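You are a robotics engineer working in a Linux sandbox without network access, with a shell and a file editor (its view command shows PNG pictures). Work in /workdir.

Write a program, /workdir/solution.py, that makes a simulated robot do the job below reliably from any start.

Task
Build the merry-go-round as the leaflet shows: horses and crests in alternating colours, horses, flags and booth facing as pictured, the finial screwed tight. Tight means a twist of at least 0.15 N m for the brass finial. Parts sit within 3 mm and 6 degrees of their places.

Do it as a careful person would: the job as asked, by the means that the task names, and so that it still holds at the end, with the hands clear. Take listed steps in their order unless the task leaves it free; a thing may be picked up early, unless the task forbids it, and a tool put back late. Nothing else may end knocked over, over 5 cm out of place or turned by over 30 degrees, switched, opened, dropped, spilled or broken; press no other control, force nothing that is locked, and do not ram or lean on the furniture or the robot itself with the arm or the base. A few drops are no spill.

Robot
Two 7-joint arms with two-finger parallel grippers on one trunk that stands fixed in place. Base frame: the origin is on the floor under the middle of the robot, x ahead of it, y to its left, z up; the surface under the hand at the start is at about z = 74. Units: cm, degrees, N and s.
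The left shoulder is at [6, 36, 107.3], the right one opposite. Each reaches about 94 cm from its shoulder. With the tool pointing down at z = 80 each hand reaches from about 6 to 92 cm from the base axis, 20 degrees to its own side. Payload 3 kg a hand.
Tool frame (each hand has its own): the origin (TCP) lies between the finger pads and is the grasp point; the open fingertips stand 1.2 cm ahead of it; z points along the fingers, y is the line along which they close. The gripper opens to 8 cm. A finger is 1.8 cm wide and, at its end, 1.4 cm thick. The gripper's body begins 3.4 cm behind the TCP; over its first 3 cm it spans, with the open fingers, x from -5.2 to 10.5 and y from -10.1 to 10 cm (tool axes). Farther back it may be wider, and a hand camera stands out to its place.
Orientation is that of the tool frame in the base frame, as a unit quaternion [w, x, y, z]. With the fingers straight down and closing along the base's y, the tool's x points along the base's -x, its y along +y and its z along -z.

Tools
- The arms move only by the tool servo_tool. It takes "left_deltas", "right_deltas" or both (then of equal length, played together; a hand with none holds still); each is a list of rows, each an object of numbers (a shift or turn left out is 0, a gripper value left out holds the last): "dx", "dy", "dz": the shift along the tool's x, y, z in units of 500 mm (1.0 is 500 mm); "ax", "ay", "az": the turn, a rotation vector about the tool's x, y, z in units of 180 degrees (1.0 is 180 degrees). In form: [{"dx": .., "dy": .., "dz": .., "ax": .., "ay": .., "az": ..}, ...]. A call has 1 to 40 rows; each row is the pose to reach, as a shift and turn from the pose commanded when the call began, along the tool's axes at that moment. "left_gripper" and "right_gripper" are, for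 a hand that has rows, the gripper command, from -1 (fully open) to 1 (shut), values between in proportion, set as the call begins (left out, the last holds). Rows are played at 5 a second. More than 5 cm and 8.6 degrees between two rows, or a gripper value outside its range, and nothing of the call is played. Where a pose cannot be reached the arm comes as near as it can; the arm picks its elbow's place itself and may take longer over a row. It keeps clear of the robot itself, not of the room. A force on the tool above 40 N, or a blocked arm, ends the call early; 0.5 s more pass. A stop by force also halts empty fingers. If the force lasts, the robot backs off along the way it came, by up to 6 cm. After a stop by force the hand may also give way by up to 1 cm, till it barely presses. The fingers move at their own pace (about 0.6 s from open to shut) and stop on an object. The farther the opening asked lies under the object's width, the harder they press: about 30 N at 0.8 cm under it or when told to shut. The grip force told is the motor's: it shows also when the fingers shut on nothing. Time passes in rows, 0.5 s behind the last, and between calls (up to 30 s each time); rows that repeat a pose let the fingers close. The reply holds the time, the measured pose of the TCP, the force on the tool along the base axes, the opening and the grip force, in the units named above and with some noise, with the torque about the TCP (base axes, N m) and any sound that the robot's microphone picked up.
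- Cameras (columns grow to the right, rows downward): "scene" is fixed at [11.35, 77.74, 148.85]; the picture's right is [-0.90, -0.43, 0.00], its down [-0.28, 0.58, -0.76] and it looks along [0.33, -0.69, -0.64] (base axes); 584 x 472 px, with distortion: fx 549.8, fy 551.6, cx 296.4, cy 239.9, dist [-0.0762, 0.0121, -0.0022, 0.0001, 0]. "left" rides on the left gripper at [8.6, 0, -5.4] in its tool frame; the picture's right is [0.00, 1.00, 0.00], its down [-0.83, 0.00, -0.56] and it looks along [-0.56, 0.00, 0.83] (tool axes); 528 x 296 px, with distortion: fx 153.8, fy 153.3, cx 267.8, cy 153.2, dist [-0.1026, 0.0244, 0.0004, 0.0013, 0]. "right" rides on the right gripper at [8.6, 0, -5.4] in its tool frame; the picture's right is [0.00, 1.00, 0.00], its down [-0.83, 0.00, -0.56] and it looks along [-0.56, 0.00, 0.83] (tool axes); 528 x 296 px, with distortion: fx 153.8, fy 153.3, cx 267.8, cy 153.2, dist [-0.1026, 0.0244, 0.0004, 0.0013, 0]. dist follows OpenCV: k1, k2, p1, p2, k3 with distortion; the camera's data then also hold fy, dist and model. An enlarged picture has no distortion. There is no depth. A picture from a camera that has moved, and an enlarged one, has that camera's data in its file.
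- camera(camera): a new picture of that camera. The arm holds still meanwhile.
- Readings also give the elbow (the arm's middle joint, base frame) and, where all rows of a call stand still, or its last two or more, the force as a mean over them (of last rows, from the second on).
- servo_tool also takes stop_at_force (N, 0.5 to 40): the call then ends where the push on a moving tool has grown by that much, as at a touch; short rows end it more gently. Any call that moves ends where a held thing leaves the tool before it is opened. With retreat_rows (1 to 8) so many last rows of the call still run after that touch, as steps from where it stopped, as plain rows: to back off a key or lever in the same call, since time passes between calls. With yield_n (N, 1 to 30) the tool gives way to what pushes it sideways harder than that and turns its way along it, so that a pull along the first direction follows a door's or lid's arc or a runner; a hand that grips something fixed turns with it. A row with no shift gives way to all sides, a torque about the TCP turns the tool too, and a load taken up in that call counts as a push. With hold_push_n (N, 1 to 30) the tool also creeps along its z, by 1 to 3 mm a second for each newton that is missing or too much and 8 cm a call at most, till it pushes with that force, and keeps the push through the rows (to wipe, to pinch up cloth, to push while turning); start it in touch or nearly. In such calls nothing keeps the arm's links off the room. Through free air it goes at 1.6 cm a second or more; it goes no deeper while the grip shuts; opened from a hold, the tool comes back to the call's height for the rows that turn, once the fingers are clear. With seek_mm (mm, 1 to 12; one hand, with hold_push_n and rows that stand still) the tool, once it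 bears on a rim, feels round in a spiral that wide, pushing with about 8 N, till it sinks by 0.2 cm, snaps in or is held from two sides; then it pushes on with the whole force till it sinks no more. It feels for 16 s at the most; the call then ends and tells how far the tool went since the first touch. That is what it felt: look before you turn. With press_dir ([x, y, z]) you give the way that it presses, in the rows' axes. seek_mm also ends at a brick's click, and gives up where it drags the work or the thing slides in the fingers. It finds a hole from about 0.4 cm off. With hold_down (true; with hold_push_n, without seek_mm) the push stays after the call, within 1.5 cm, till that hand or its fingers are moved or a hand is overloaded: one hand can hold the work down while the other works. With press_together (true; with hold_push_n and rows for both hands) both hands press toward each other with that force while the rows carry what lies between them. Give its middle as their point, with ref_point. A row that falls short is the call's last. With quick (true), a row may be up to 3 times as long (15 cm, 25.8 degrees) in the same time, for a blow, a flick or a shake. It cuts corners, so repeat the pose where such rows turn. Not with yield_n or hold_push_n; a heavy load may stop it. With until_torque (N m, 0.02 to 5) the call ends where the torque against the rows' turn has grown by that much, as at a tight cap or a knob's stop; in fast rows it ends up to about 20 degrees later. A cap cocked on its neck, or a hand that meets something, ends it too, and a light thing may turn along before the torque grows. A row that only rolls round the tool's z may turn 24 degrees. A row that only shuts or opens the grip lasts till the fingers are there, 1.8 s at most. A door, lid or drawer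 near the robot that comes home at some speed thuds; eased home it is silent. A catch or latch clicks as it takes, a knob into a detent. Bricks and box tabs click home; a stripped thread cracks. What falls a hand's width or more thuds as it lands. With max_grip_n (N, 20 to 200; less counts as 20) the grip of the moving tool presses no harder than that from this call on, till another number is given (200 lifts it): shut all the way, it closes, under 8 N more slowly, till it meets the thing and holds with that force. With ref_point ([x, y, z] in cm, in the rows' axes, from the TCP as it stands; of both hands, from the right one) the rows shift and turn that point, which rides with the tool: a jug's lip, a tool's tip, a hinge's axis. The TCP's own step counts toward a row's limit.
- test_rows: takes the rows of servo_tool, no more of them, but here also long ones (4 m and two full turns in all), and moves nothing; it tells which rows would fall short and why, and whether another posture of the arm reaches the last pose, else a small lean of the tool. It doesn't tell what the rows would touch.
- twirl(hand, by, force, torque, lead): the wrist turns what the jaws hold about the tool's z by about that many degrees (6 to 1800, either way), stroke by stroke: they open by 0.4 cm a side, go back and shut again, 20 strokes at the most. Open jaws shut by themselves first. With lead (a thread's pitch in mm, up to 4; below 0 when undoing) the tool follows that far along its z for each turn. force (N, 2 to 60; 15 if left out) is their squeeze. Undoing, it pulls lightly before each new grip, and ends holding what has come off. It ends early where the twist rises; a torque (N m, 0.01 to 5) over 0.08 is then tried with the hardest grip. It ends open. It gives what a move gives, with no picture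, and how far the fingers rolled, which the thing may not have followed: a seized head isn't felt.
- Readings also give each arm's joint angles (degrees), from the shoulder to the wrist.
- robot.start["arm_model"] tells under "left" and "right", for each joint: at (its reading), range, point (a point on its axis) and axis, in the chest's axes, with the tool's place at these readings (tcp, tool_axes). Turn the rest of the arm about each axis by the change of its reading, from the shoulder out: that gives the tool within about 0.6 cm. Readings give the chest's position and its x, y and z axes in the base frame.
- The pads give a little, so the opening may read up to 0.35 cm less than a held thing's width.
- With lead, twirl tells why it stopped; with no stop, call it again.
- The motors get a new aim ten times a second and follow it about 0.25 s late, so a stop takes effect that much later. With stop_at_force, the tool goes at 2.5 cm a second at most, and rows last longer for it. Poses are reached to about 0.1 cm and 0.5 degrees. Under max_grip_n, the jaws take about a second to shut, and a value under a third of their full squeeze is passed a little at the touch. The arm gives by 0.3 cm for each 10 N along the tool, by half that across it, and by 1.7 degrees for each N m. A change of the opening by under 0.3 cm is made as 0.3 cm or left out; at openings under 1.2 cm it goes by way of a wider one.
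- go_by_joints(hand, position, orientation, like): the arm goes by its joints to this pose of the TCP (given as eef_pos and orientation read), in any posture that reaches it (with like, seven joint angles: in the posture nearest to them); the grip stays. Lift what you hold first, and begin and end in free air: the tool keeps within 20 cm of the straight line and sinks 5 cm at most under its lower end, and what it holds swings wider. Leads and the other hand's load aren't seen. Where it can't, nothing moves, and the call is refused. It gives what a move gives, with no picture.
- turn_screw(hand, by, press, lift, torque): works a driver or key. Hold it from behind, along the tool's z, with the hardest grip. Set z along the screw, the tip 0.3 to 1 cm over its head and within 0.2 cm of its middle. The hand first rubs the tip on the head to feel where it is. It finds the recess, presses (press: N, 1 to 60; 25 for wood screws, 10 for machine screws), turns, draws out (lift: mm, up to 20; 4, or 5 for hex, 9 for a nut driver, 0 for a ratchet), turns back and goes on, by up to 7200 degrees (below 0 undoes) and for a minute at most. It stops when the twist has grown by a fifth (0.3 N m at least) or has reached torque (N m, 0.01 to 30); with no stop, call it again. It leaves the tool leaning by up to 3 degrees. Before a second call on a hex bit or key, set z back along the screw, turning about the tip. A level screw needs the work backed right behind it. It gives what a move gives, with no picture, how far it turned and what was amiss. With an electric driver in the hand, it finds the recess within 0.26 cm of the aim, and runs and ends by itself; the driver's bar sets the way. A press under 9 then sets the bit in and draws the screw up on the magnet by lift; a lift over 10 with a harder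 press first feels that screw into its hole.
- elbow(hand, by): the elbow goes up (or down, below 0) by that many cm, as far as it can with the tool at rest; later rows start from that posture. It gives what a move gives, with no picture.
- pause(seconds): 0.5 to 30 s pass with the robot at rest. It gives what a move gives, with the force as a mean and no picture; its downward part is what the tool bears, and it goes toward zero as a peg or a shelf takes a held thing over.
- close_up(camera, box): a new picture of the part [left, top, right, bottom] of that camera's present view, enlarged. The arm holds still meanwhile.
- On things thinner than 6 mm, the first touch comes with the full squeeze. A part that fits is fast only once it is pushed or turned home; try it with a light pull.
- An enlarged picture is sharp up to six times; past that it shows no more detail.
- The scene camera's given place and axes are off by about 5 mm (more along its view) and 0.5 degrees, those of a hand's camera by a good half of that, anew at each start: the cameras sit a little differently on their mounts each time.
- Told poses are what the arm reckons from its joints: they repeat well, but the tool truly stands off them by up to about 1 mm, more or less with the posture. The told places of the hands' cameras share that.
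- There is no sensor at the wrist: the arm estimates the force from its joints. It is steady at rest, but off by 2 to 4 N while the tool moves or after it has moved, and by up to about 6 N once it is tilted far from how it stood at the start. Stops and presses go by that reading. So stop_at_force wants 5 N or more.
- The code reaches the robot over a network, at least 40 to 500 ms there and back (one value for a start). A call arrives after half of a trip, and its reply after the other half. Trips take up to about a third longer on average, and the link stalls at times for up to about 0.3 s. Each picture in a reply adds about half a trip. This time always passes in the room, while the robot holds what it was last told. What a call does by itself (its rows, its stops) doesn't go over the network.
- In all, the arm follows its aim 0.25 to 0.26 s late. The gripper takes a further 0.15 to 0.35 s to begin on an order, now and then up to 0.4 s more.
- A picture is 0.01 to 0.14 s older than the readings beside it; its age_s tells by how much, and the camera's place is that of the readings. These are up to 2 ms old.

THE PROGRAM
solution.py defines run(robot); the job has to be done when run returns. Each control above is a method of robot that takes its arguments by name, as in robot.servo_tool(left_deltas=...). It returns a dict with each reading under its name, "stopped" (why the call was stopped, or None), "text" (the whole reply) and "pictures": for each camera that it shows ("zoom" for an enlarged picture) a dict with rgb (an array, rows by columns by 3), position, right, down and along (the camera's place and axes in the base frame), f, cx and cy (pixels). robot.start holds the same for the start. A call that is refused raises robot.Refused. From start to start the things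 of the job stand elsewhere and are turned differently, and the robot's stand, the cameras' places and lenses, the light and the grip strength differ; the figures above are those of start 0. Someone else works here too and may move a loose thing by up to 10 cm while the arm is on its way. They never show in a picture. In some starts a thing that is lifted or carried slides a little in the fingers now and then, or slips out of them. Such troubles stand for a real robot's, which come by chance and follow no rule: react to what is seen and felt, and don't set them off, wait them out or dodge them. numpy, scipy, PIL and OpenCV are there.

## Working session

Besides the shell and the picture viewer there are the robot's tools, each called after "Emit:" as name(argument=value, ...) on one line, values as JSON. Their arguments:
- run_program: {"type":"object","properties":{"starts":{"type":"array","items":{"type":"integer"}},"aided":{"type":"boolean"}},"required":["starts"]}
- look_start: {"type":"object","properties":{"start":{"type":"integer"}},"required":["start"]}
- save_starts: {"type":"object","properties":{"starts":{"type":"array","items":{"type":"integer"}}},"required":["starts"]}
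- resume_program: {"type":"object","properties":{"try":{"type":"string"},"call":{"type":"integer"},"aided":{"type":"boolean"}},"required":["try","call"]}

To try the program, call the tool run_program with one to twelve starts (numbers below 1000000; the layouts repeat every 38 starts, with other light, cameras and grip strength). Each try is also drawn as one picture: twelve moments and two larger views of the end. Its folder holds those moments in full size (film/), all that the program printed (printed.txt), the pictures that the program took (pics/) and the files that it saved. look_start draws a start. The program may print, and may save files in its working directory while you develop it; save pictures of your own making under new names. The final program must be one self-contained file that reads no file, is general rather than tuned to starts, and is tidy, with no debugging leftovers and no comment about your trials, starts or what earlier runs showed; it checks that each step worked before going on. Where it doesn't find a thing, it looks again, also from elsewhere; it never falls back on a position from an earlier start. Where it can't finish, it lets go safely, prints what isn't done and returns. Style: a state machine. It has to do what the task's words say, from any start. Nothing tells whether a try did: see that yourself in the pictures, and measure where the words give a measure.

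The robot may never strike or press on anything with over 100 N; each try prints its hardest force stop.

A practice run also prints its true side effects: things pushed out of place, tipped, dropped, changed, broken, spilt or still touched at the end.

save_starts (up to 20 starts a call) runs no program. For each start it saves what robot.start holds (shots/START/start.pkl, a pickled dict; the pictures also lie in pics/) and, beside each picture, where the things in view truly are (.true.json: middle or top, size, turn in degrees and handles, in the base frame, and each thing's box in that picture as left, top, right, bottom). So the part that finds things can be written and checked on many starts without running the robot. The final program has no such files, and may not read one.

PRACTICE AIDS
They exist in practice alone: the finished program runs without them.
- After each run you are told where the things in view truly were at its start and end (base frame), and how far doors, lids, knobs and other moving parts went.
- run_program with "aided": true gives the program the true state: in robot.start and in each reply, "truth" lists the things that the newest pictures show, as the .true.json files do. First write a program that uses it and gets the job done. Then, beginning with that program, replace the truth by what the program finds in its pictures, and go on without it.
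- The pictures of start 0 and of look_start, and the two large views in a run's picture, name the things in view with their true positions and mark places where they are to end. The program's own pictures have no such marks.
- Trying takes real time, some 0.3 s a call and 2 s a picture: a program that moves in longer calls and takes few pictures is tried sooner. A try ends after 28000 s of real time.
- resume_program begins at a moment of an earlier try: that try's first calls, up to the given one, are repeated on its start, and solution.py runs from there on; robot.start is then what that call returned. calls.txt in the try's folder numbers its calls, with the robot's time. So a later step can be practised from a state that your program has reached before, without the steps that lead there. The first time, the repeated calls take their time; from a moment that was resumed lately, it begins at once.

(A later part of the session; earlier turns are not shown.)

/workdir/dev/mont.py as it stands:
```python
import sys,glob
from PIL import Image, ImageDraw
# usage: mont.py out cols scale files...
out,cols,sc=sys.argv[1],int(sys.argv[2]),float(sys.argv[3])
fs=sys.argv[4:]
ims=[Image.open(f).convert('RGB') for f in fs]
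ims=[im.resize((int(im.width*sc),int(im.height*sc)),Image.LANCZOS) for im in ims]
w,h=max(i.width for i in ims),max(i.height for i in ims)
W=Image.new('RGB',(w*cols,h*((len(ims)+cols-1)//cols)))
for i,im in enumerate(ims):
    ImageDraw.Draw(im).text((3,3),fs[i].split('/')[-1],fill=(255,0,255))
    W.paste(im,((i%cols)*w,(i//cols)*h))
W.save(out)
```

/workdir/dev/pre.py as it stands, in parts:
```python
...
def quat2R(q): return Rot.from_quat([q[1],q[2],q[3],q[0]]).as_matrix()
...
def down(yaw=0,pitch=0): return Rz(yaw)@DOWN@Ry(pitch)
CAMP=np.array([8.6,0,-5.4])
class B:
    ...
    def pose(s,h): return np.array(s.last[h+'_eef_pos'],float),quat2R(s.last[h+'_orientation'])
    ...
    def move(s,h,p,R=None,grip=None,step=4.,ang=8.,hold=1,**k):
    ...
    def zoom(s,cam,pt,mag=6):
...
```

View /workdir/runs/006_start3/film.png

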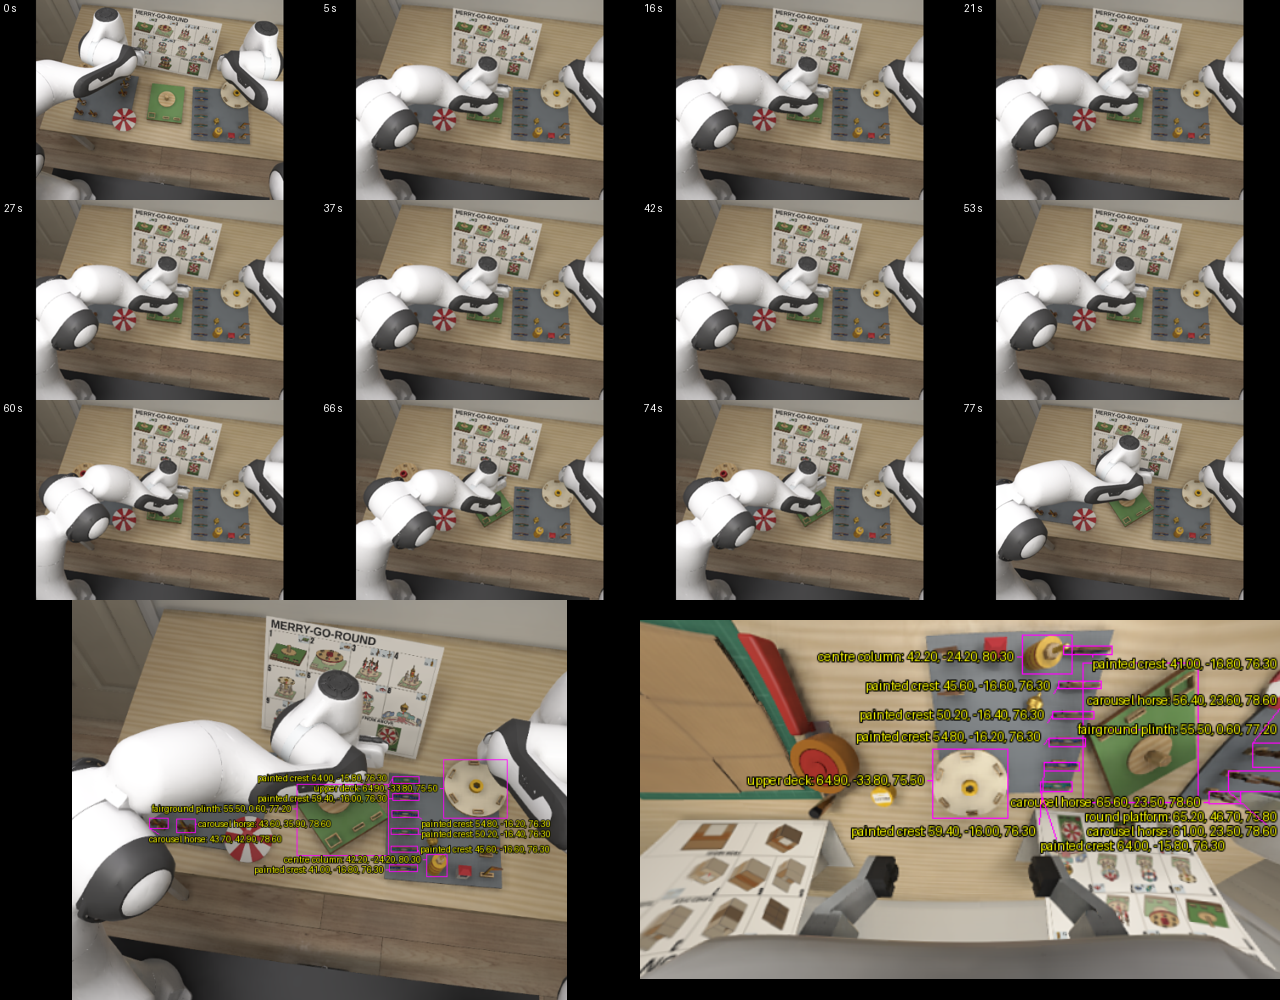

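```bash
cd /workdir
python3 - <<'E'
import pickle,numpy as np,sys
sys.path.insert(0,'dev')
from pre import *
np.set_printoptions(precision=3,suppress=True,linewidth=200)
for i in range(0,38,3):
    s=pickle.load(open(f'shots/{i}/start.pkl','rb'))
    o=[]
    for h in ('left','right'):
        R=quat2R(s[h+'_orientation']); c=s['pictures'][h]
        o+=[R.T@(c['position']-s[h+'_eef_pos']),R.T@c['along'],c['cx'],c['cy'],c['fy'],c['dist'][:2]]
    print(i,*o)
E
```

```text
0 [ 8.641  0.107 -5.543] [-0.564 -0.002  0.826] 267.8 153.2 153.3 [-0.103  0.024] [ 8.62  -0.043 -5.47 ] [-0.563 -0.002  0.827] 267.8 153.2 153.3 [-0.103  0.024]
3 [ 8.72  -0.033 -5.55 ] [-0.561 -0.002  0.828] 267.8 153.2 153.3 [-0.103  0.024] [ 8.57 -0.01 -5.49] [-0.561 -0.001  0.828] 267.8 153.2 153.3 [-0.103  0.024]
6 [ 8.531 -0.063 -5.533] [-0.562 -0.     0.827] 267.8 153.2 153.3 [-0.103  0.024] [ 8.671  0.056 -5.453] [-0.563 -0.002  0.827] 267.8 153.2 153.3 [-0.103  0.024]
9 [ 8.56 -0.02 -5.49] [-0.563  0.001  0.827] 267.8 153.2 153.3 [-0.103  0.024] [ 8.62  0.04 -5.47] [-0.562  0.001  0.827] 267.8 153.2 153.3 [-0.103  0.024]
12 [ 8.69 -0.05 -5.55] [-0.564  0.001  0.826] 267.8 153.2 153.3 [-0.103  0.024] [ 8.57  0.02 -5.47] [-0.563  0.001  0.827] 267.8 153.2 153.3 [-0.103  0.024]
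15 [ 8.559 -0.061 -5.557] [-0.562  0.001  0.828] 267.8 153.2 153.3 [-0.103  0.024] [ 8.65  0.03 -5.47] [-0.562  0.001  0.827] 267.8 153.2 153.3 [-0.103  0.024]
18 [ 8.741  0.08  -5.523] [-0.562  0.     0.827] 267.8 153.2 153.3 [-0.103  0.024] [ 8.529 -0.024 -5.387] [-0.562 -0.     0.827] 267.8 153.2 153.3 [-0.103  0.024]
21 [ 8.641  0.087 -5.483] [-0.564 -0.002  0.825] 267.8 153.2 153.3 [-0.103  0.024] [ 8.621 -0.056 -5.453] [-0.565 -0.002  0.825] 267.8 153.2 153.3 [-0.103  0.024]
24 [ 8.68  -0.063 -5.54 ] [-0.563  0.     0.826] 267.8 153.2 153.3 [-0.103  0.024] [ 8.56  0.04 -5.49] [-0.563  0.001  0.826] 267.8 153.2 153.3 [-0.103  0.024]
27 [ 8.501 -0.05  -5.543] [-0.561 -0.001  0.828] 267.8 153.2 153.3 [-0.103  0.024] [ 8.65  0.05 -5.41] [-0.562 -0.001  0.827] 267.8 153.2 153.3 [-0.103  0.024]
30 [ 8.53 -0.02 -5.51] [-0.563 -0.     0.827] 267.8 153.2 153.3 [-0.103  0.024] [ 8.64  0.04 -5.45] [-0.562  0.     0.827] 267.8 153.2 153.3 [-0.103  0.024]
33 [ 8.55 -0.07 -5.52] [-0.563  0.     0.827] 267.8 153.2 153.3 [-0.103  0.024] [ 8.639  0.077 -5.477] [-0.562  0.     0.827] 267.8 153.2 153.3 [-0.103  0.024]
36 [ 8.53  0.02 -5.53] [-0.562  0.001  0.827] 267.8 153.2 153.3 [-0.103  0.024] [ 8.65   0.011 -5.47 ] [-0.562  0.     0.827] 267.8 153.2 153.3 [-0.103  0.024]
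```

```bash
cd /workdir; cat > dev/e4.py <<'E'
def run(robot):
    b=B(robot); D=[]
    def keep(tag,h,r,key='zoom'):
        D.append(dict(tag=tag,hand=h,pic=r['pictures'][key],p=b.pose(h)[0],R=b.pose(h)[1],J=b.last[h+'_joint angles'],gap=b.last[h+'_finger_gap']))
    def shot(tag,h,pt,dist,yaw=0,pitch=0,off=0,z=(3,),full=False,safe=95):
        R=down(yaw,pitch); a=np.radians(34.2-off); al=R@np.array([-np.sin(a),0,np.cos(a)])
        p=np.array(pt,float)-al*dist-R@CAMP
        q,Q=b.pose(h)
        if q[2]<safe: b.move(h,[q[0],q[1],safe],Q)
        b.move(h,[p[0],p[1],max(safe,p[2])],R)
        b.move(h,p,R)
        if full: keep(tag,h,robot.camera(camera=h),h)
        for m in z:
            if isinstance(m,tuple): keep(tag,h,b.zoom(h,m[0],m[1]))
            else: keep(tag,h,b.zoom(h,pt,m))
    b.move('right',[50,-40,104],down())
    b.move('left',[55,20,104],down())
    P=[59.2,1.6,76]; peg=[60.8,2,78]
    for yaw in (0,60,-70,130):
        shot('plinth','left',P,23,yaw,0,12,(1.6,(peg,4),([51,6,76],5),([53,-3,76],4)))
    shot('plinth','left',P,25,0,-25,0,(1.8,(peg,4),([51,6,76],5),([53,-3,76],4)))
    P=[71.9,43,76]
    for yaw,pi in ((0,0),(80,0),(-70,-25)):
        shot('platform','left',P,18,yaw,pi,0,(2,5))
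    P=[48.1,36.7,78.6]
    shot('horse','left',P,18,0,-25,0,(2.6,([48.1,36.7,76],6),([48.1,36.7,79],6)),True)
    shot('horse','left',P,18,-40,-15,0,(2.6,))
    shot('horse','left',P,18,90,0,10,(2.6,))
    P=[45,19,76]
    shot('canopy','left',P,20,0,0,10,(2.4,),True)
    shot('canopy','left',P,20,-50,-30,0,(2.4,))
    b.move('left',[50,35,104],down())
    for g in (1,0.5,-1):
        b.move('left',[50,35,104],down(),grip=g,hold=5)
        p,R=b.pose('left'); keep('finger','left',b.zoom('left',p,3))
    P=[59.2,1.6,76]
    for yaw in (0,60,-70,130):
        shot('plinth','right',P,23,yaw,0,12,(1.6,(peg,4)))
    P=[70.1,-32.8,75.5]
    for yaw,pi in ((0,0),(-80,0),(60,-25)):
        shot('deck','right',P,18,yaw,pi,0,(2,5))
    P=[54.2,-22.9,80.3]
    shot('column','right',P,23,0,-25,0,(2.5,([54.2,-22.9,83],5)))
    shot('column','right',P,23,80,-15,0,(2.5,([54.2,-22.9,83],5)))
    shot('column','right',P,23,80,0,25,(2.5,([54.2,-22.9,83],5)))
    P=[44.2,-15.6,76.3]
    shot('crest','right',P,18,0,-30,0,(4.5,))
    shot('crest','right',P,16,-80,0,20,(3.5,))
    P=[47,-35,77]
    shot('small','right',P,20,0,-30,0,(2.5,([45,-32,77],6),([45,-40,78],4),([51,-31,76],6)),True)
    shot('small','right',P,20,90,-20,0,(2.5,([45,-32,77],6),([45,-40,78],4),([51,-31,76],6)))
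    shot('small','right',P,20,150,0,15,(2.5,([45,-32,77],6),([45,-40,78],4),([51,-31,76],6)))
    b.move('right',[50,-35,104],down())
    for g in (1,0.5,-1):
        b.move('right',[50,-35,104],down(),grip=g,hold=5)
        p,R=b.pose('right'); keep('finger','right',b.zoom('right',p,3))
    # the other hand from the side
    b.move('right',[55,-10,100],down(90,-50))
    b.move('left',[55,30,100],down(0))
    keep('hand','right',b.zoom('right',[55,30,108],3))
    b.move('left',[55,30,100],down(90))
    keep('hand','right',b.zoom('right',[55,30,108],3))
    pickle.dump(D,open('data.pkl','wb'))
E
cat dev/pre.py dev/e4.py > solution.py
```

```text
(no output)
```

Emit:
run_program(starts=[7])

```text
start 7: the program ran to its end; ended at 208 s after 169 calls; force stops 0; side effects: none; picture: runs/007_start7/film.png
truly, at the start (base frame, cm): fairground plinth middle [59.2, 1.6, 76.9], turned -77.0 degrees; round platform middle [71.9, 43.0, 75.8], turned 87.0 degrees; carousel horse middle [53.7, 43.4, 78.6], turned -93.0 degrees; carousel horse middle [48.1, 36.7, 78.6], turned -93.0 degrees; carousel horse middle [69.5, 23.4, 78.6], turned -93.0 degrees; carousel horse middle [48.5, 43.7, 78.6], turned -93.0 degrees; carousel horse middle [65.0, 23.7, 78.6], turned -93.0 degrees; carousel horse middle [60.4, 24.0, 78.6], turned -93.0 degrees; centre column middle [54.2, -22.9, 80.3], turned 179.0 degrees; upper deck middle [70.1, -32.8, 75.5], turned 147.0 degrees; painted crest middle [44.2, -15.6, 76.3], turned -88.0 degrees; painted crest middle [48.8, -15.4, 76.3], turned -88.0 degrees; painted crest middle [58.0, -15.1, 76.3], turned -88.0 degrees; painted crest middle [53.4, -15.2, 76.3], turned -88.0 degrees; painted crest middle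 [62.6, -14.9, 76.3], turned -88.0 degrees; painted crest middle [67.2, -14.7, 76.3], turned -88.0 degrees
truly, at the end (base frame, cm): fairground plinth middle [59.2, 1.6, 76.9], turned -77.0 degrees; round platform middle [71.9, 43.0, 75.8], turned 87.0 degrees; carousel horse middle [53.7, 43.4, 78.6], turned -93.0 degrees; carousel horse middle [48.1, 36.7, 78.6], turned -93.0 degrees; carousel horse middle [69.5, 23.4, 78.6], turned -93.0 degrees; carousel horse middle [48.5, 43.7, 78.6], turned -93.0 degrees; carousel horse middle [65.0, 23.7, 78.6], turned -93.0 degrees; carousel horse middle [60.4, 24.0, 78.6], turned -93.0 degrees; upper deck middle [70.1, -32.8, 75.5], turned 147.0 degrees; painted crest middle [44.2, -15.6, 76.3], turned -88.0 degrees; painted crest middle [48.8, -15.4, 76.3], turned -88.0 degrees; painted crest middle [58.0, -15.1, 76.3], turned -88.0 degrees; painted crest middle [53.4, -15.2, 76.3], turned -88.0 degrees; painted crest middle [62.6, -14.9, 76.3], turned -88.0 degrees; painted crest middle [67.2, -14.7, 76.3], turned -88.0 degrees; striped roof middle [44.5, 21.9, 76.2], turned 55.0 degrees
e F [-0.1, 0.1, -2.2] gap 8.0 t 164.2 J [118.5, 68.5, -100.8, 144.2, 68.7, 78.8, 54.2] []
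move right [ 39.14 -35.    95.  ] -> [ 39.77 -33.69  94.83] aerr 7.98 None F [-2.7, 0.0, -0.5] gap 8.0 t 167.2 J [139.4, 59.3, -109.4, 173.6, 88.6, 39.4, -39.9] []
move right [ 39.14 -35.    85.33] -> [ 39.14 -35.06  85.31] aerr 0.35 None F [-0.7, 1.1, -0.1] gap 8.0 t 168.9 J [120.1, 54.6, -82.2, 170.3, 127.4, 38.4, -74.0] []
move right [ 39.14 -35.06  95.  ] -> [ 39.21 -35.09  93.36] aerr 0.36 None F [-1.9, 0.6, -2.8] gap 8.0 t 173.1 J [159.4, 29.5, -133.0, 173.8, 92.1, 7.5, -62.6] []
move right [ 47.   -41.29  95.  ] -> [ 46.94 -41.3   95.02] aerr 0.23 None F [-0.9, -0.7, -1.1] gap 8.0 t 176.6 J [118.9, 13.2, -132.3, 147.4, 37.4, 53.4, -130.6] []
move right [ 47.   -41.29  86.57] -> [ 47.   -41.22  86.62] aerr 0.28 None F [-0.6, -1.7, -0.4] gap 8.0 t 178.2 J [114.6, -5.3, -126.7, 150.0, 28.2, 34.2, -126.6] []
move right [ 47.   -41.22  95.  ] -> [ 47.03 -41.29  94.96] aerr 0.40 None F [-0.7, -1.8, -1.9] gap 8.0 t 182.0 J [119.1, 12.8, -132.4, 147.2, 36.8, 53.2, -129.9] []
move right [ 45.25 -33.99  95.  ] -> [ 45.27 -33.99  94.98] aerr 0.36 None F [-0.4, -1.9, -0.5] gap 8.0 t 184.6 J [132.9, 23.9, -127.2, 154.4, 28.0, 44.0, -167.7] []
move right [ 45.25 -33.99  90.49] -> [ 45.26 -33.97  90.5 ] aerr 0.26 None F [-1.9, -1.6, -0.6] gap 8.0 t 186.1 J [128.2, 14.8, -121.3, 156.3, 22.7, 33.8, -163.1] []
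move right [ 50 -35 104] -> [ 50.   -34.97 103.99] aerr 0.16 None F [-0.8, -0.2, -3.0] gap 8.0 t 193.2 J [106.7, 46.0, -113.4, 138.1, 44.2, 71.0, -33.0] []
move right [ 50 -35 104] -> [ 50.   -34.97 103.99] aerr 0.11 None F [-0.7, 0.0, -2.8] gap 0.0 t 195.2 J [106.7, 46.0, -113.4, 138.1, 44.2, 71.0, -32.9] []
move right [ 50 -35 104] -> [ 49.96 -35.08 103.98] aerr 0.11 None F [-0.5, 0.3, -1.6] gap 1.99 t 197.8 J [106.6, 46.0, -113.5, 138.1, 44.2, 71.0, -33.0] []
move right [ 50 -35 104] -> [ 50.05 -34.94 104.06] aerr 0.34 None F [-0.2, -0.7, -0.4] gap 8.0 t 200.4 J [106.6, 45.8, -113.5, 137.9, 44.3, 71.1, -33.0] []
move right [ 55 -10 100] -> [ 55.03 -10.09  99.97] aerr 0.40 None F [-1.5, -2.6, -1.9] gap 8.0 t 204.5 J [125.3, -14.1, -105.0, 132.2, 55.9, 41.4, -114.6] []
move left [ 55  30 100] -> [50.52 22.03 95.07] aerr 81.09 None F [-1.3, -1.9, 0.7] gap 8.0 t 205.6 J [-65.1, 96.0, 104.0, 137.5, -90.6, 106.9, -208.7] []
move left [ 55  30 100] -> [51.33 23.66 96.17] aerr 8.91 None F [-0.1, -0.4, -0.5] gap 8.0 t 207.2 J [-66.2, 98.8, 106.1, 136.2, -90.3, 109.3, -208.9] []
```

```bash
cd /workdir; ls runs/007_start7; sed -e 's/F \[.*\] gap [0-9.]* t//' -e 's/\[\]$//' runs/007_start7/printed.txt | awk 'NR%1==0' | cut -c6-170 | head -75; python3 - <<'E'
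import pickle,numpy as np
np.set_printoptions(precision=3,suppress=True,linewidth=200)
D=pickle.load(open('runs/007_start7/data.pkl','rb'))
last=None
for i,d in enumerate(D):
    c=d['pic']
    if last is not None and np.allclose(last,d['p']): continue
    last=d['p']
    print(i,d['tag'],d['hand'],d['R'].T@(c['position']-d['p']),d['R'].T@c['along'],d['R'].T@c['right'])
E
```

```text
calls.txt
data.pkl
film
film.png
pics
printed.txt
solution.py
right [ 50 -40 104] -> [ 49.97 -40.05 103.98] aerr 0.11 None  1.7 J [-1.7, -16.1, -3.4, 141.1, -1.1, 55.0, -4.4] 
left [ 55  20 104] -> [ 55.02  20.09 103.96] aerr 0.16 None  3.1 J [15.2, -3.5, 2.7, 127.6, 0.2, 56.0, 17.8] 
left [59.11  1.6  95.  ] -> [59.17  1.53 95.07] aerr 0.11 None  5.5 J [24.8, 22.3, 8.9, 106.9, -4.3, 51.1, 35.7] 
left [59.11  1.6  91.9 ] -> [59.08  1.65 91.91] aerr 0.53 None  6.7 J [25.0, 24.7, 8.5, 108.3, -4.8, 47.1, 36.5] 
left [59.08  1.65 95.  ] -> [59.09  1.57 94.99] aerr 0.11 None  10.0 J [24.8, 22.1, 8.8, 107.3, -4.2, 50.7, 36.1] 
left [59.15  1.52 95.  ] -> [59.15  1.57 95.08] aerr 0.22 None  12.6 J [32.7, 22.0, 0.3, 107.1, -0.2, 50.7, 92.9] 
left [59.15  1.52 91.9 ] -> [59.18  1.55 91.83] aerr 0.36 None  13.9 J [32.6, 24.9, 0.3, 107.7, 0.0, 47.5, 92.7] 
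left [59.18  1.55 95.  ] -> [59.21  1.54 94.98] aerr 0.11 None  17.2 J [32.6, 22.2, 0.3, 106.8, 0.0, 51.1, 92.6] 
left [59.17  1.68 95.  ] -> [59.14  1.64 94.98] aerr 0.48 None  21.7 J [15.5, 23.1, 19.0, 107.0, -10.0, 51.4, -30.5] 
left [59.17  1.68 91.9 ] -> [59.13  1.7  91.93] aerr 0.33 None  22.9 J [15.6, 25.9, 18.6, 107.8, -10.5, 48.2, -30.3] 
left [59.13  1.7  95.  ] -> [59.14  1.64 95.02] aerr 0.00 None  26.2 J [15.2, 23.2, 19.3, 106.8, -9.2, 51.6, -31.0] 
left [59.26  1.53 95.  ] -> [59.28  1.61 94.97] aerr 0.13 None  31.4 J [-7.3, 30.0, 45.0, 105.9, -25.8, 54.8, -180.9] 
left [59.26  1.53 91.9 ] -> [59.19  1.53 91.87] aerr 0.15 None  32.6 J [-5.9, 32.7, 43.1, 106.7, -28.2, 51.7, -179.2] 
left [59.19  1.53 95.  ] -> [59.22  1.48 95.02] aerr 0.30 None  35.7 J [-7.2, 30.2, 45.1, 105.5, -25.6, 55.1, -180.9] 
left [47.8  1.6 95. ] -> [53.72  1.62 95.04] aerr 67.41 None  38.7 J [-31.3, 75.7, 94.0, 114.9, -88.1, 94.4, -208.7] 
left [47.8   1.6  87.54] -> [53.72  1.62 95.02] aerr 67.41 None  39.8 J [-31.2, 75.7, 94.0, 114.9, -88.1, 94.4, -208.7] 
left [70.38 43.   95.  ] -> [53.71  1.62 95.02] aerr 68.99 None  43.0 J [-31.2, 75.7, 94.0, 114.9, -88.1, 94.4, -208.7] 
left [70.38 43.   85.49] -> [53.76  1.85 94.9 ] aerr 68.99 None  44.0 J [-31.6, 75.7, 93.9, 115.2, -88.2, 94.2, -208.8] 
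left [53.76  1.85 95.  ] -> [53.77  1.85 95.01] aerr 0.00 None  46.2 J [-31.6, 75.6, 94.0, 115.2, -88.1, 94.3, -208.8] 
left [71.64 41.51 95.  ] -> [53.93  2.35 95.02] aerr 18.69 None  47.3 J [-32.3, 75.5, 94.0, 115.5, -88.0, 94.2, -208.7] 
left [71.64 41.51 85.49] -> [54.5   3.56 94.72] aerr 17.81 None  48.5 J [-33.2, 85.3, 98.2, 116.3, -94.7, 101.7, -208.9] 
left [54.5   3.56 95.  ] -> [54.48  3.5  94.98] aerr 0.00 None  50.7 J [-33.3, 84.2, 98.1, 116.2, -93.9, 101.1, -208.9] 
left [70.06 48.06 95.  ] -> [54.47  3.51 94.97] aerr 137.78 None  51.7 J [-33.3, 84.2, 98.1, 116.2, -93.9, 101.1, -208.9] 
left [70.06 48.06 83.96] -> [54.47  3.51 94.97] aerr 137.78 None  52.7 J [-33.3, 84.2, 98.1, 116.2, -93.9, 101.1, -208.9] 
left [54.47  3.51 95.  ] -> [54.46  3.58 95.02] aerr 0.00 None  54.9 J [-33.6, 82.9, 97.5, 116.3, -92.9, 100.0, -208.9] 
left [42.72 36.7  95.  ] -> [53.99  4.48 95.03] aerr 68.30 None  56.1 J [-35.1, 84.7, 98.6, 118.6, -94.6, 101.6, -209.0] 
left [42.72 36.7  86.56] -> [53.86  4.71 94.9 ] aerr 68.30 None  57.3 J [-36.6, 75.7, 94.7, 119.1, -88.6, 93.6, -208.8] 
left [53.86  4.71 95.  ] -> [53.87  4.71 95.02] aerr 0.00 None  60.5 J [-36.6, 75.7, 94.8, 119.0, -88.5, 93.7, -208.8] 
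left [45.1  39.22 95.  ] -> [53.87  4.71 95.02] aerr 107.76 None  61.6 J [-36.6, 75.7, 94.8, 119.0, -88.5, 93.7, -208.8] 
left [45.1  39.22 87.37] -> [53.69  4.92 94.92] aerr 107.79 None  62.6 J [-37.3, 74.2, 94.2, 119.9, -88.0, 92.2, -208.5] 
left [53.69  4.92 95.  ] -> [53.7   4.94 95.03] aerr 0.16 None  64.4 J [-37.3, 74.2, 94.3, 119.8, -87.9, 92.3, -208.5] 
left [48.1  37.92 95.  ] -> [51.06 19.5  95.07] aerr 14.27 None  66.6 J [-60.0, 98.7, 104.6, 135.6, -94.0, 109.7, -208.8] 
left [48.1  37.92 89.62] -> [50.48 22.08 94.2 ] aerr 11.76 None  67.7 J [-65.0, 98.7, 103.4, 138.0, -92.9, 108.5, -208.8] 
left [50.48 22.08 95.  ] -> [50.53 22.04 95.08] aerr 0.11 None  69.5 J [-65.0, 96.3, 104.1, 137.4, -90.8, 107.3, -208.7] 
left [45.4 19.  95. ] -> [50.52 22.03 95.07] aerr 81.09 None  70.5 J [-65.0, 96.4, 104.1, 137.5, -90.9, 107.3, -208.7] 
left [45.4  19.   88.84] -> [50.53 22.03 95.07] aerr 81.09 None  71.5 J [-65.0, 96.4, 104.1, 137.5, -90.9, 107.3, -208.7] 
left [39.95 25.02 95.  ] -> [50.52 22.03 95.07] aerr 130.86 None  73.5 J [-65.0, 96.4, 104.1, 137.5, -90.9, 107.3, -208.7] 
left [39.95 25.02 84.33] -> [50.52 22.03 95.07] aerr 130.86 None  74.6 J [-65.0, 96.4, 104.1, 137.5, -90.9, 107.3, -208.7] 
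left [ 50  35 104] -> [50.52 22.03 95.07] aerr 81.09 None  76.1 J [-65.0, 96.4, 104.1, 137.5, -90.9, 107.3, -208.7] 
left [ 50  35 104] -> [50.53 22.03 95.07] aerr 81.09 None  77.7 J [-65.0, 96.4, 104.1, 137.5, -90.9, 107.3, -208.7] 
left [ 50  35 104] -> [50.53 22.03 95.07] aerr 81.09 None  79.7 J [-65.0, 96.4, 104.1, 137.5, -90.9, 107.3, -208.7] 
left [ 50  35 104] -> [50.53 22.03 95.07] aerr 81.09 None  81.8 J [-65.0, 96.4, 104.1, 137.5, -90.9, 107.3, -208.7] 
right [59.11  1.6  95.  ] -> [59.11  1.67 95.02] aerr 0.00 None  85.7 J [21.6, 25.7, 15.4, 102.3, -8.3, 53.1, 40.5] 
right [59.11  1.6  91.9 ] -> [59.13  1.52 91.91] aerr 0.00 None  86.9 J [21.9, 28.2, 14.8, 103.5, -9.1, 49.5, 40.9] 
right [59.13  1.52 95.  ] -> [59.11  1.56 94.98] aerr 0.00 None  89.1 J [21.6, 25.6, 15.2, 102.6, -8.2, 52.9, 40.4] 
right [59.15  1.52 95.  ] -> [59.16  1.46 94.96] aerr 0.22 None  91.8 J [13.6, 26.9, 24.3, 102.4, -13.6, 53.5, -16.2] 
right [59.15  1.52 91.9 ] -> [59.14  1.6  91.95] aerr 0.44 None  93.0 J [14.1, 29.7, 23.6, 102.9, -14.6, 50.7, -15.9] 
right [59.14  1.6  95.  ] -> [59.17  1.53 94.93] aerr 0.00 None  95.3 J [13.6, 27.2, 24.4, 102.0, -13.2, 53.9, -16.8] 
right [59.17  1.68 95.  ] -> [59.12  1.7  95.07] aerr 0.26 None  99.8 J [32.4, 24.9, 3.4, 102.5, -1.9, 52.5, 106.8] 
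right [59.17  1.68 91.9 ] -> [59.16  1.69 91.88] aerr 0.17 None  101.0 J [32.5, 27.6, 3.2, 103.4, -2.0, 48.9, 106.8] 
right [59.16  1.69 95.  ] -> [59.18  1.71 95.04] aerr 0.20 None  103.3 J [32.4, 25.0, 3.3, 102.4, -1.8, 52.5, 106.6] 
right [59.26  1.53 95.  ] -> [59.17  1.71 95.04] aerr 108.15 None  106.0 J [94.1, 85.5, -96.9, 96.5, 84.6, 96.3, 118.8] 
right [59.26  1.53 91.9 ] -> [59.18  1.69 95.02] aerr 108.15 None  107.0 J [94.1, 85.5, -96.8, 96.5, 84.6, 96.3, 118.8] 
right [ 68.58 -32.8   95.  ] -> [ 68.68 -32.86  94.9 ] aerr 0.43 None  112.2 J [66.3, 73.3, -89.2, 103.1, 74.2, 85.5, -36.2] 
right [ 68.58 -32.8   84.99] -> [ 68.58 -32.79  84.96] aerr 0.43 None  113.8 J [65.3, 79.7, -81.4, 104.1, 81.7, 79.4, -37.3] 
right [ 68.58 -32.79  95.  ] -> [ 68.47 -32.8   95.03] aerr 0.11 None  116.4 J [66.6, 74.1, -90.0, 103.1, 74.2, 86.5, -36.1] 
right [ 69.84 -31.31  95.  ] -> [ 69.89 -31.29  95.  ] aerr 0.43 None  119.6 J [65.5, 78.9, -92.4, 99.7, 78.8, 90.3, 45.9] 
right [ 69.84 -31.31  84.99] -> [ 69.83 -31.35  84.97] aerr 0.34 None  121.3 J [64.5, 81.1, -81.9, 100.8, 82.6, 80.8, 44.8] 
right [ 69.83 -31.35  95.  ] -> [ 69.74 -31.31  94.97] aerr 0.00 None  124.0 J [65.5, 75.4, -90.1, 99.7, 75.5, 87.9, 45.9] 
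right [ 67.41 -37.46  95.  ] -> [ 67.46 -37.43  95.04] aerr 0.20 None  128.6 J [61.8, 61.4, -85.4, 114.1, 88.8, 83.7, -112.3] 
right [ 67.41 -37.46  83.46] -> [ 67.48 -37.49  83.44] aerr 0.23 None  130.3 J [57.0, 67.9, -73.5, 113.9, 99.2, 77.1, -118.1] 
right [ 67.48 -37.49  95.  ] -> [ 67.42 -37.47  94.99] aerr 0.11 None  132.9 J [62.0, 61.3, -85.4, 114.5, 89.0, 83.3, -112.6] 
right [ 44.52 -22.9   95.  ] -> [ 44.47 -23.08  95.1 ] aerr 0.31 None  135.5 J [132.7, 76.0, -97.7, 160.1, 91.5, 57.5, -32.5] 
right [ 44.52 -22.9   90.82] -> [ 44.56 -22.78  90.77] aerr 0.37 None  137.0 J [130.4, 75.9, -89.2, 159.4, 99.6, 55.3, -33.9] 
right [ 44.56 -22.78  95.  ] -> [ 44.53 -22.82  95.  ] aerr 0.11 None  139.3 J [132.5, 76.0, -97.6, 159.7, 90.9, 57.9, -31.6] 
right [ 52.86 -30.49  95.  ] -> [ 52.89 -30.43  95.12] aerr 0.26 None  142.6 J [92.5, 56.2, -97.1, 137.4, 74.2, 78.5, -125.6] 
right [ 52.86 -30.49  92.34] -> [ 52.89 -30.46  92.26] aerr 0.10 None  143.8 J [90.7, 56.0, -92.7, 138.1, 77.1, 75.7, -127.2] 
right [ 52.89 -30.46  95.  ] -> [ 52.85 -30.52  95.03] aerr 0.00 None  146.0 J [92.5, 56.2, -97.1, 137.5, 74.3, 78.4, -125.7] 
right [ 55.05 -18.05  97.6 ] -> [ 55.08 -18.05  97.54] aerr 0.40 None  147.8 J [101.2, 65.3, -95.8, 124.9, 66.6, 80.3, -102.7] 
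right [ 55.05 -18.05  97.6 ] -> [ 55.08 -18.04  97.65] aerr 0.24 None  149.1 J [100.9, 65.0, -95.7, 124.5, 66.1, 80.8, -103.1] 
right [ 38.14 -15.6   95.  ] -> [ 38.18 -15.58  95.01] aerr 0.37 None  153.3 J [154.5, 83.1, -93.8, 164.6, 90.3, 55.0, -11.8] 
right [ 38.14 -15.6   83.76] -> [ 38.18 -15.58  83.73] aerr 0.21 None  155.0 J [147.5, 78.8, -70.4, 160.2, 114.2, 43.7, -18.2] 
right [ 38.18 -15.58  95.  ] -> [ 38.1  -15.66  94.99] aerr 0.11 None  157.1 J [155.2, 78.6, -94.3, 164.9, 89.0, 50.6, -12.3] 
right [ 45.01 -20.2   95.  ] -> [ 45.03 -20.13  95.04] aerr 0.29 None  160.3 J [118.9, 68.6, -100.8, 144.4, 69.0, 78.4, 54.4] 
right [ 45.01 -20.2   86.41] -> [ 44.99 -20.16  86.39] aerr 0.25 None  162.0 J [114.7, 69.3, -86.9, 145.4, 80.3, 71.5, 51.3] 
0 plinth left [ 8.637  0.088 -5.525] [-0.56  -0.001  0.828] [-0.001  1.     0.001]
4 plinth left [ 8.563  0.07  -5.519] [-0.561 -0.001  0.828] [0.    1.    0.001]
8 plinth left [ 8.677  0.016 -5.516] [-0.562 -0.002  0.827] [-0.     1.     0.002]
12 plinth left [ 8.511 -0.017 -5.537] [-0.561  0.001  0.828] [-0.001  1.    -0.001]
16 plinth left [ 8.523  0.058 -5.523] [-0.561  0.001  0.828] [ 0.     1.    -0.001]
20 platform left [ 8.534  0.038 -5.544] [-0.561  0.001  0.828] [-0.     1.    -0.001]
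22 platform left [ 8.607  0.034 -5.543] [-0.561  0.001  0.828] [ 0.     1.    -0.001]
24 platform left [ 8.529  0.029 -5.547] [-0.561  0.001  0.828] [ 0.     1.    -0.001]
26 horse left [ 8.545  0.035 -5.537] [-0.561  0.002  0.827] [ 0.001  1.    -0.002]
30 horse left [ 8.525  0.016 -5.568] [-0.56   0.001  0.829] [ 0.     1.    -0.001]
31 horse left [ 8.513  0.012 -5.568] [-0.562  0.     0.827] [-0.  1. -0.]
32 canopy left [ 8.544  0.061 -5.534] [-0.562 -0.     0.827] [-0.001  1.    -0.   ]
34 canopy left [ 8.542  0.051 -5.533] [-0.562 -0.     0.827] [-0.001  1.    -0.   ]
35 finger left [ 8.533  0.062 -5.543] [-0.562 -0.     0.827] [-0.001  1.    -0.   ]
38 plinth right [ 8.6  -0.03 -5.46] [-0.561 -0.001  0.828] [-0.     1.     0.001]
40 plinth right [ 8.69  -0.043 -5.444] [-0.562  0.     0.827] [ 0.  1. -0.]
42 plinth right [ 8.567 -0.002 -5.494] [-0.563 -0.002  0.827] [-0.002  1.     0.001]
44 plinth right [ 8.556  0.025 -5.473] [-0.563  0.001  0.827] [ 0.001  1.    -0.   ]
46 deck right [ 8.663 -0.065 -5.468] [-0.563 -0.001  0.826] [-0.001  1.     0.   ]
48 deck right [ 8.58   0.01  -5.485] [-0.563 -0.002  0.827] [-0.001  1.     0.002]
50 deck right [ 8.61  -0.017 -5.457] [-0.56  -0.001  0.828] [-0.     1.     0.001]
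52 column right [ 8.59  -0.088 -5.494] [-0.561 -0.001  0.828] [0.    1.    0.001]
54 column right [ 8.676 -0.005 -5.463] [-0.562 -0.     0.827] [-0.001  1.    -0.   ]
56 column right [ 8.67  -0.033 -5.458] [-0.562  0.001  0.827] [-0.001  1.    -0.002]
58 crest right [ 8.603 -0.067 -5.478] [-0.562 -0.     0.827] [-0.  1.  0.]
59 crest right [ 8.592  0.007 -5.487] [-0.564 -0.001  0.826] [-0.     1.     0.001]
60 small right [ 8.573 -0.042 -5.467] [-0.559 -0.002  0.829] [-0.001  1.     0.001]
65 small right [ 8.625 -0.003 -5.501] [-0.56  -0.     0.828] [-0.001  1.    -0.   ]
69 small right [ 8.631  0.022 -5.481] [-0.563  0.002  0.826] [ 0.001  1.    -0.002]
73 finger right [ 8.62  -0.071 -5.5  ] [-0.561  0.     0.828] [0. 1. 0.]
74 finger right [ 8.58  -0.031 -5.49 ] [-0.561  0.     0.828] [0. 1. 0.]
75 finger right [ 8.6   -0.067 -5.461] [-0.562 -0.001  0.827] [0.    1.    0.001]
76 hand right [ 8.61  -0.015 -5.495] [-0.562 -0.002  0.827] [-0.001  1.     0.001]
77 hand right [ 8.61   0.005 -5.495] [-0.562 -0.001  0.827] [-0.001  1.     0.001]
```

```bash
cd /workdir; mkdir -p data; cp runs/007_start7/data.pkl data/d7.pkl; cat > dev/show.py <<'E'
import sys,pickle,cv2,numpy as np
def mont(ims,cols,sc,out,labels=None,gamma=0.75):
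    ims=[cv2.resize(i,None,fx=sc,fy=sc,interpolation=cv2.INTER_CUBIC) for i in ims]
    h=max(i.shape[0] for i in ims); w=max(i.shape[1] for i in ims)
    W=np.zeros((h*((len(ims)+cols-1)//cols),w*cols,3),np.uint8)
    for k,i in enumerate(ims):
        i=(255*(i/255.)**gamma).astype(np.uint8).copy()
        if labels: cv2.putText(i,str(labels[k]),(4,14),0,0.5,(255,0,255),1)
        W[k//cols*h:k//cols*h+i.shape[0],k%cols*w:k%cols*w+i.shape[1]]=i
    cv2.imwrite(out,W[:,:,::-1])
if __name__=='__main__':
    D=pickle.load(open(sys.argv[1],'rb')); idx=[int(a) for a in sys.argv[4:]]
    mont([D[i]['pic']['rgb'][::-1,::-1] for i in idx],int(sys.argv[2]),float(sys.argv[3]),'pics/a.png',idx)
E
python3 dev/show.py data/d7.pkl 3 1.15 52 53 55 58 59 60 62 63 64 66 67 68 70 72 73 74 76 77
```

```text
(no output)
```

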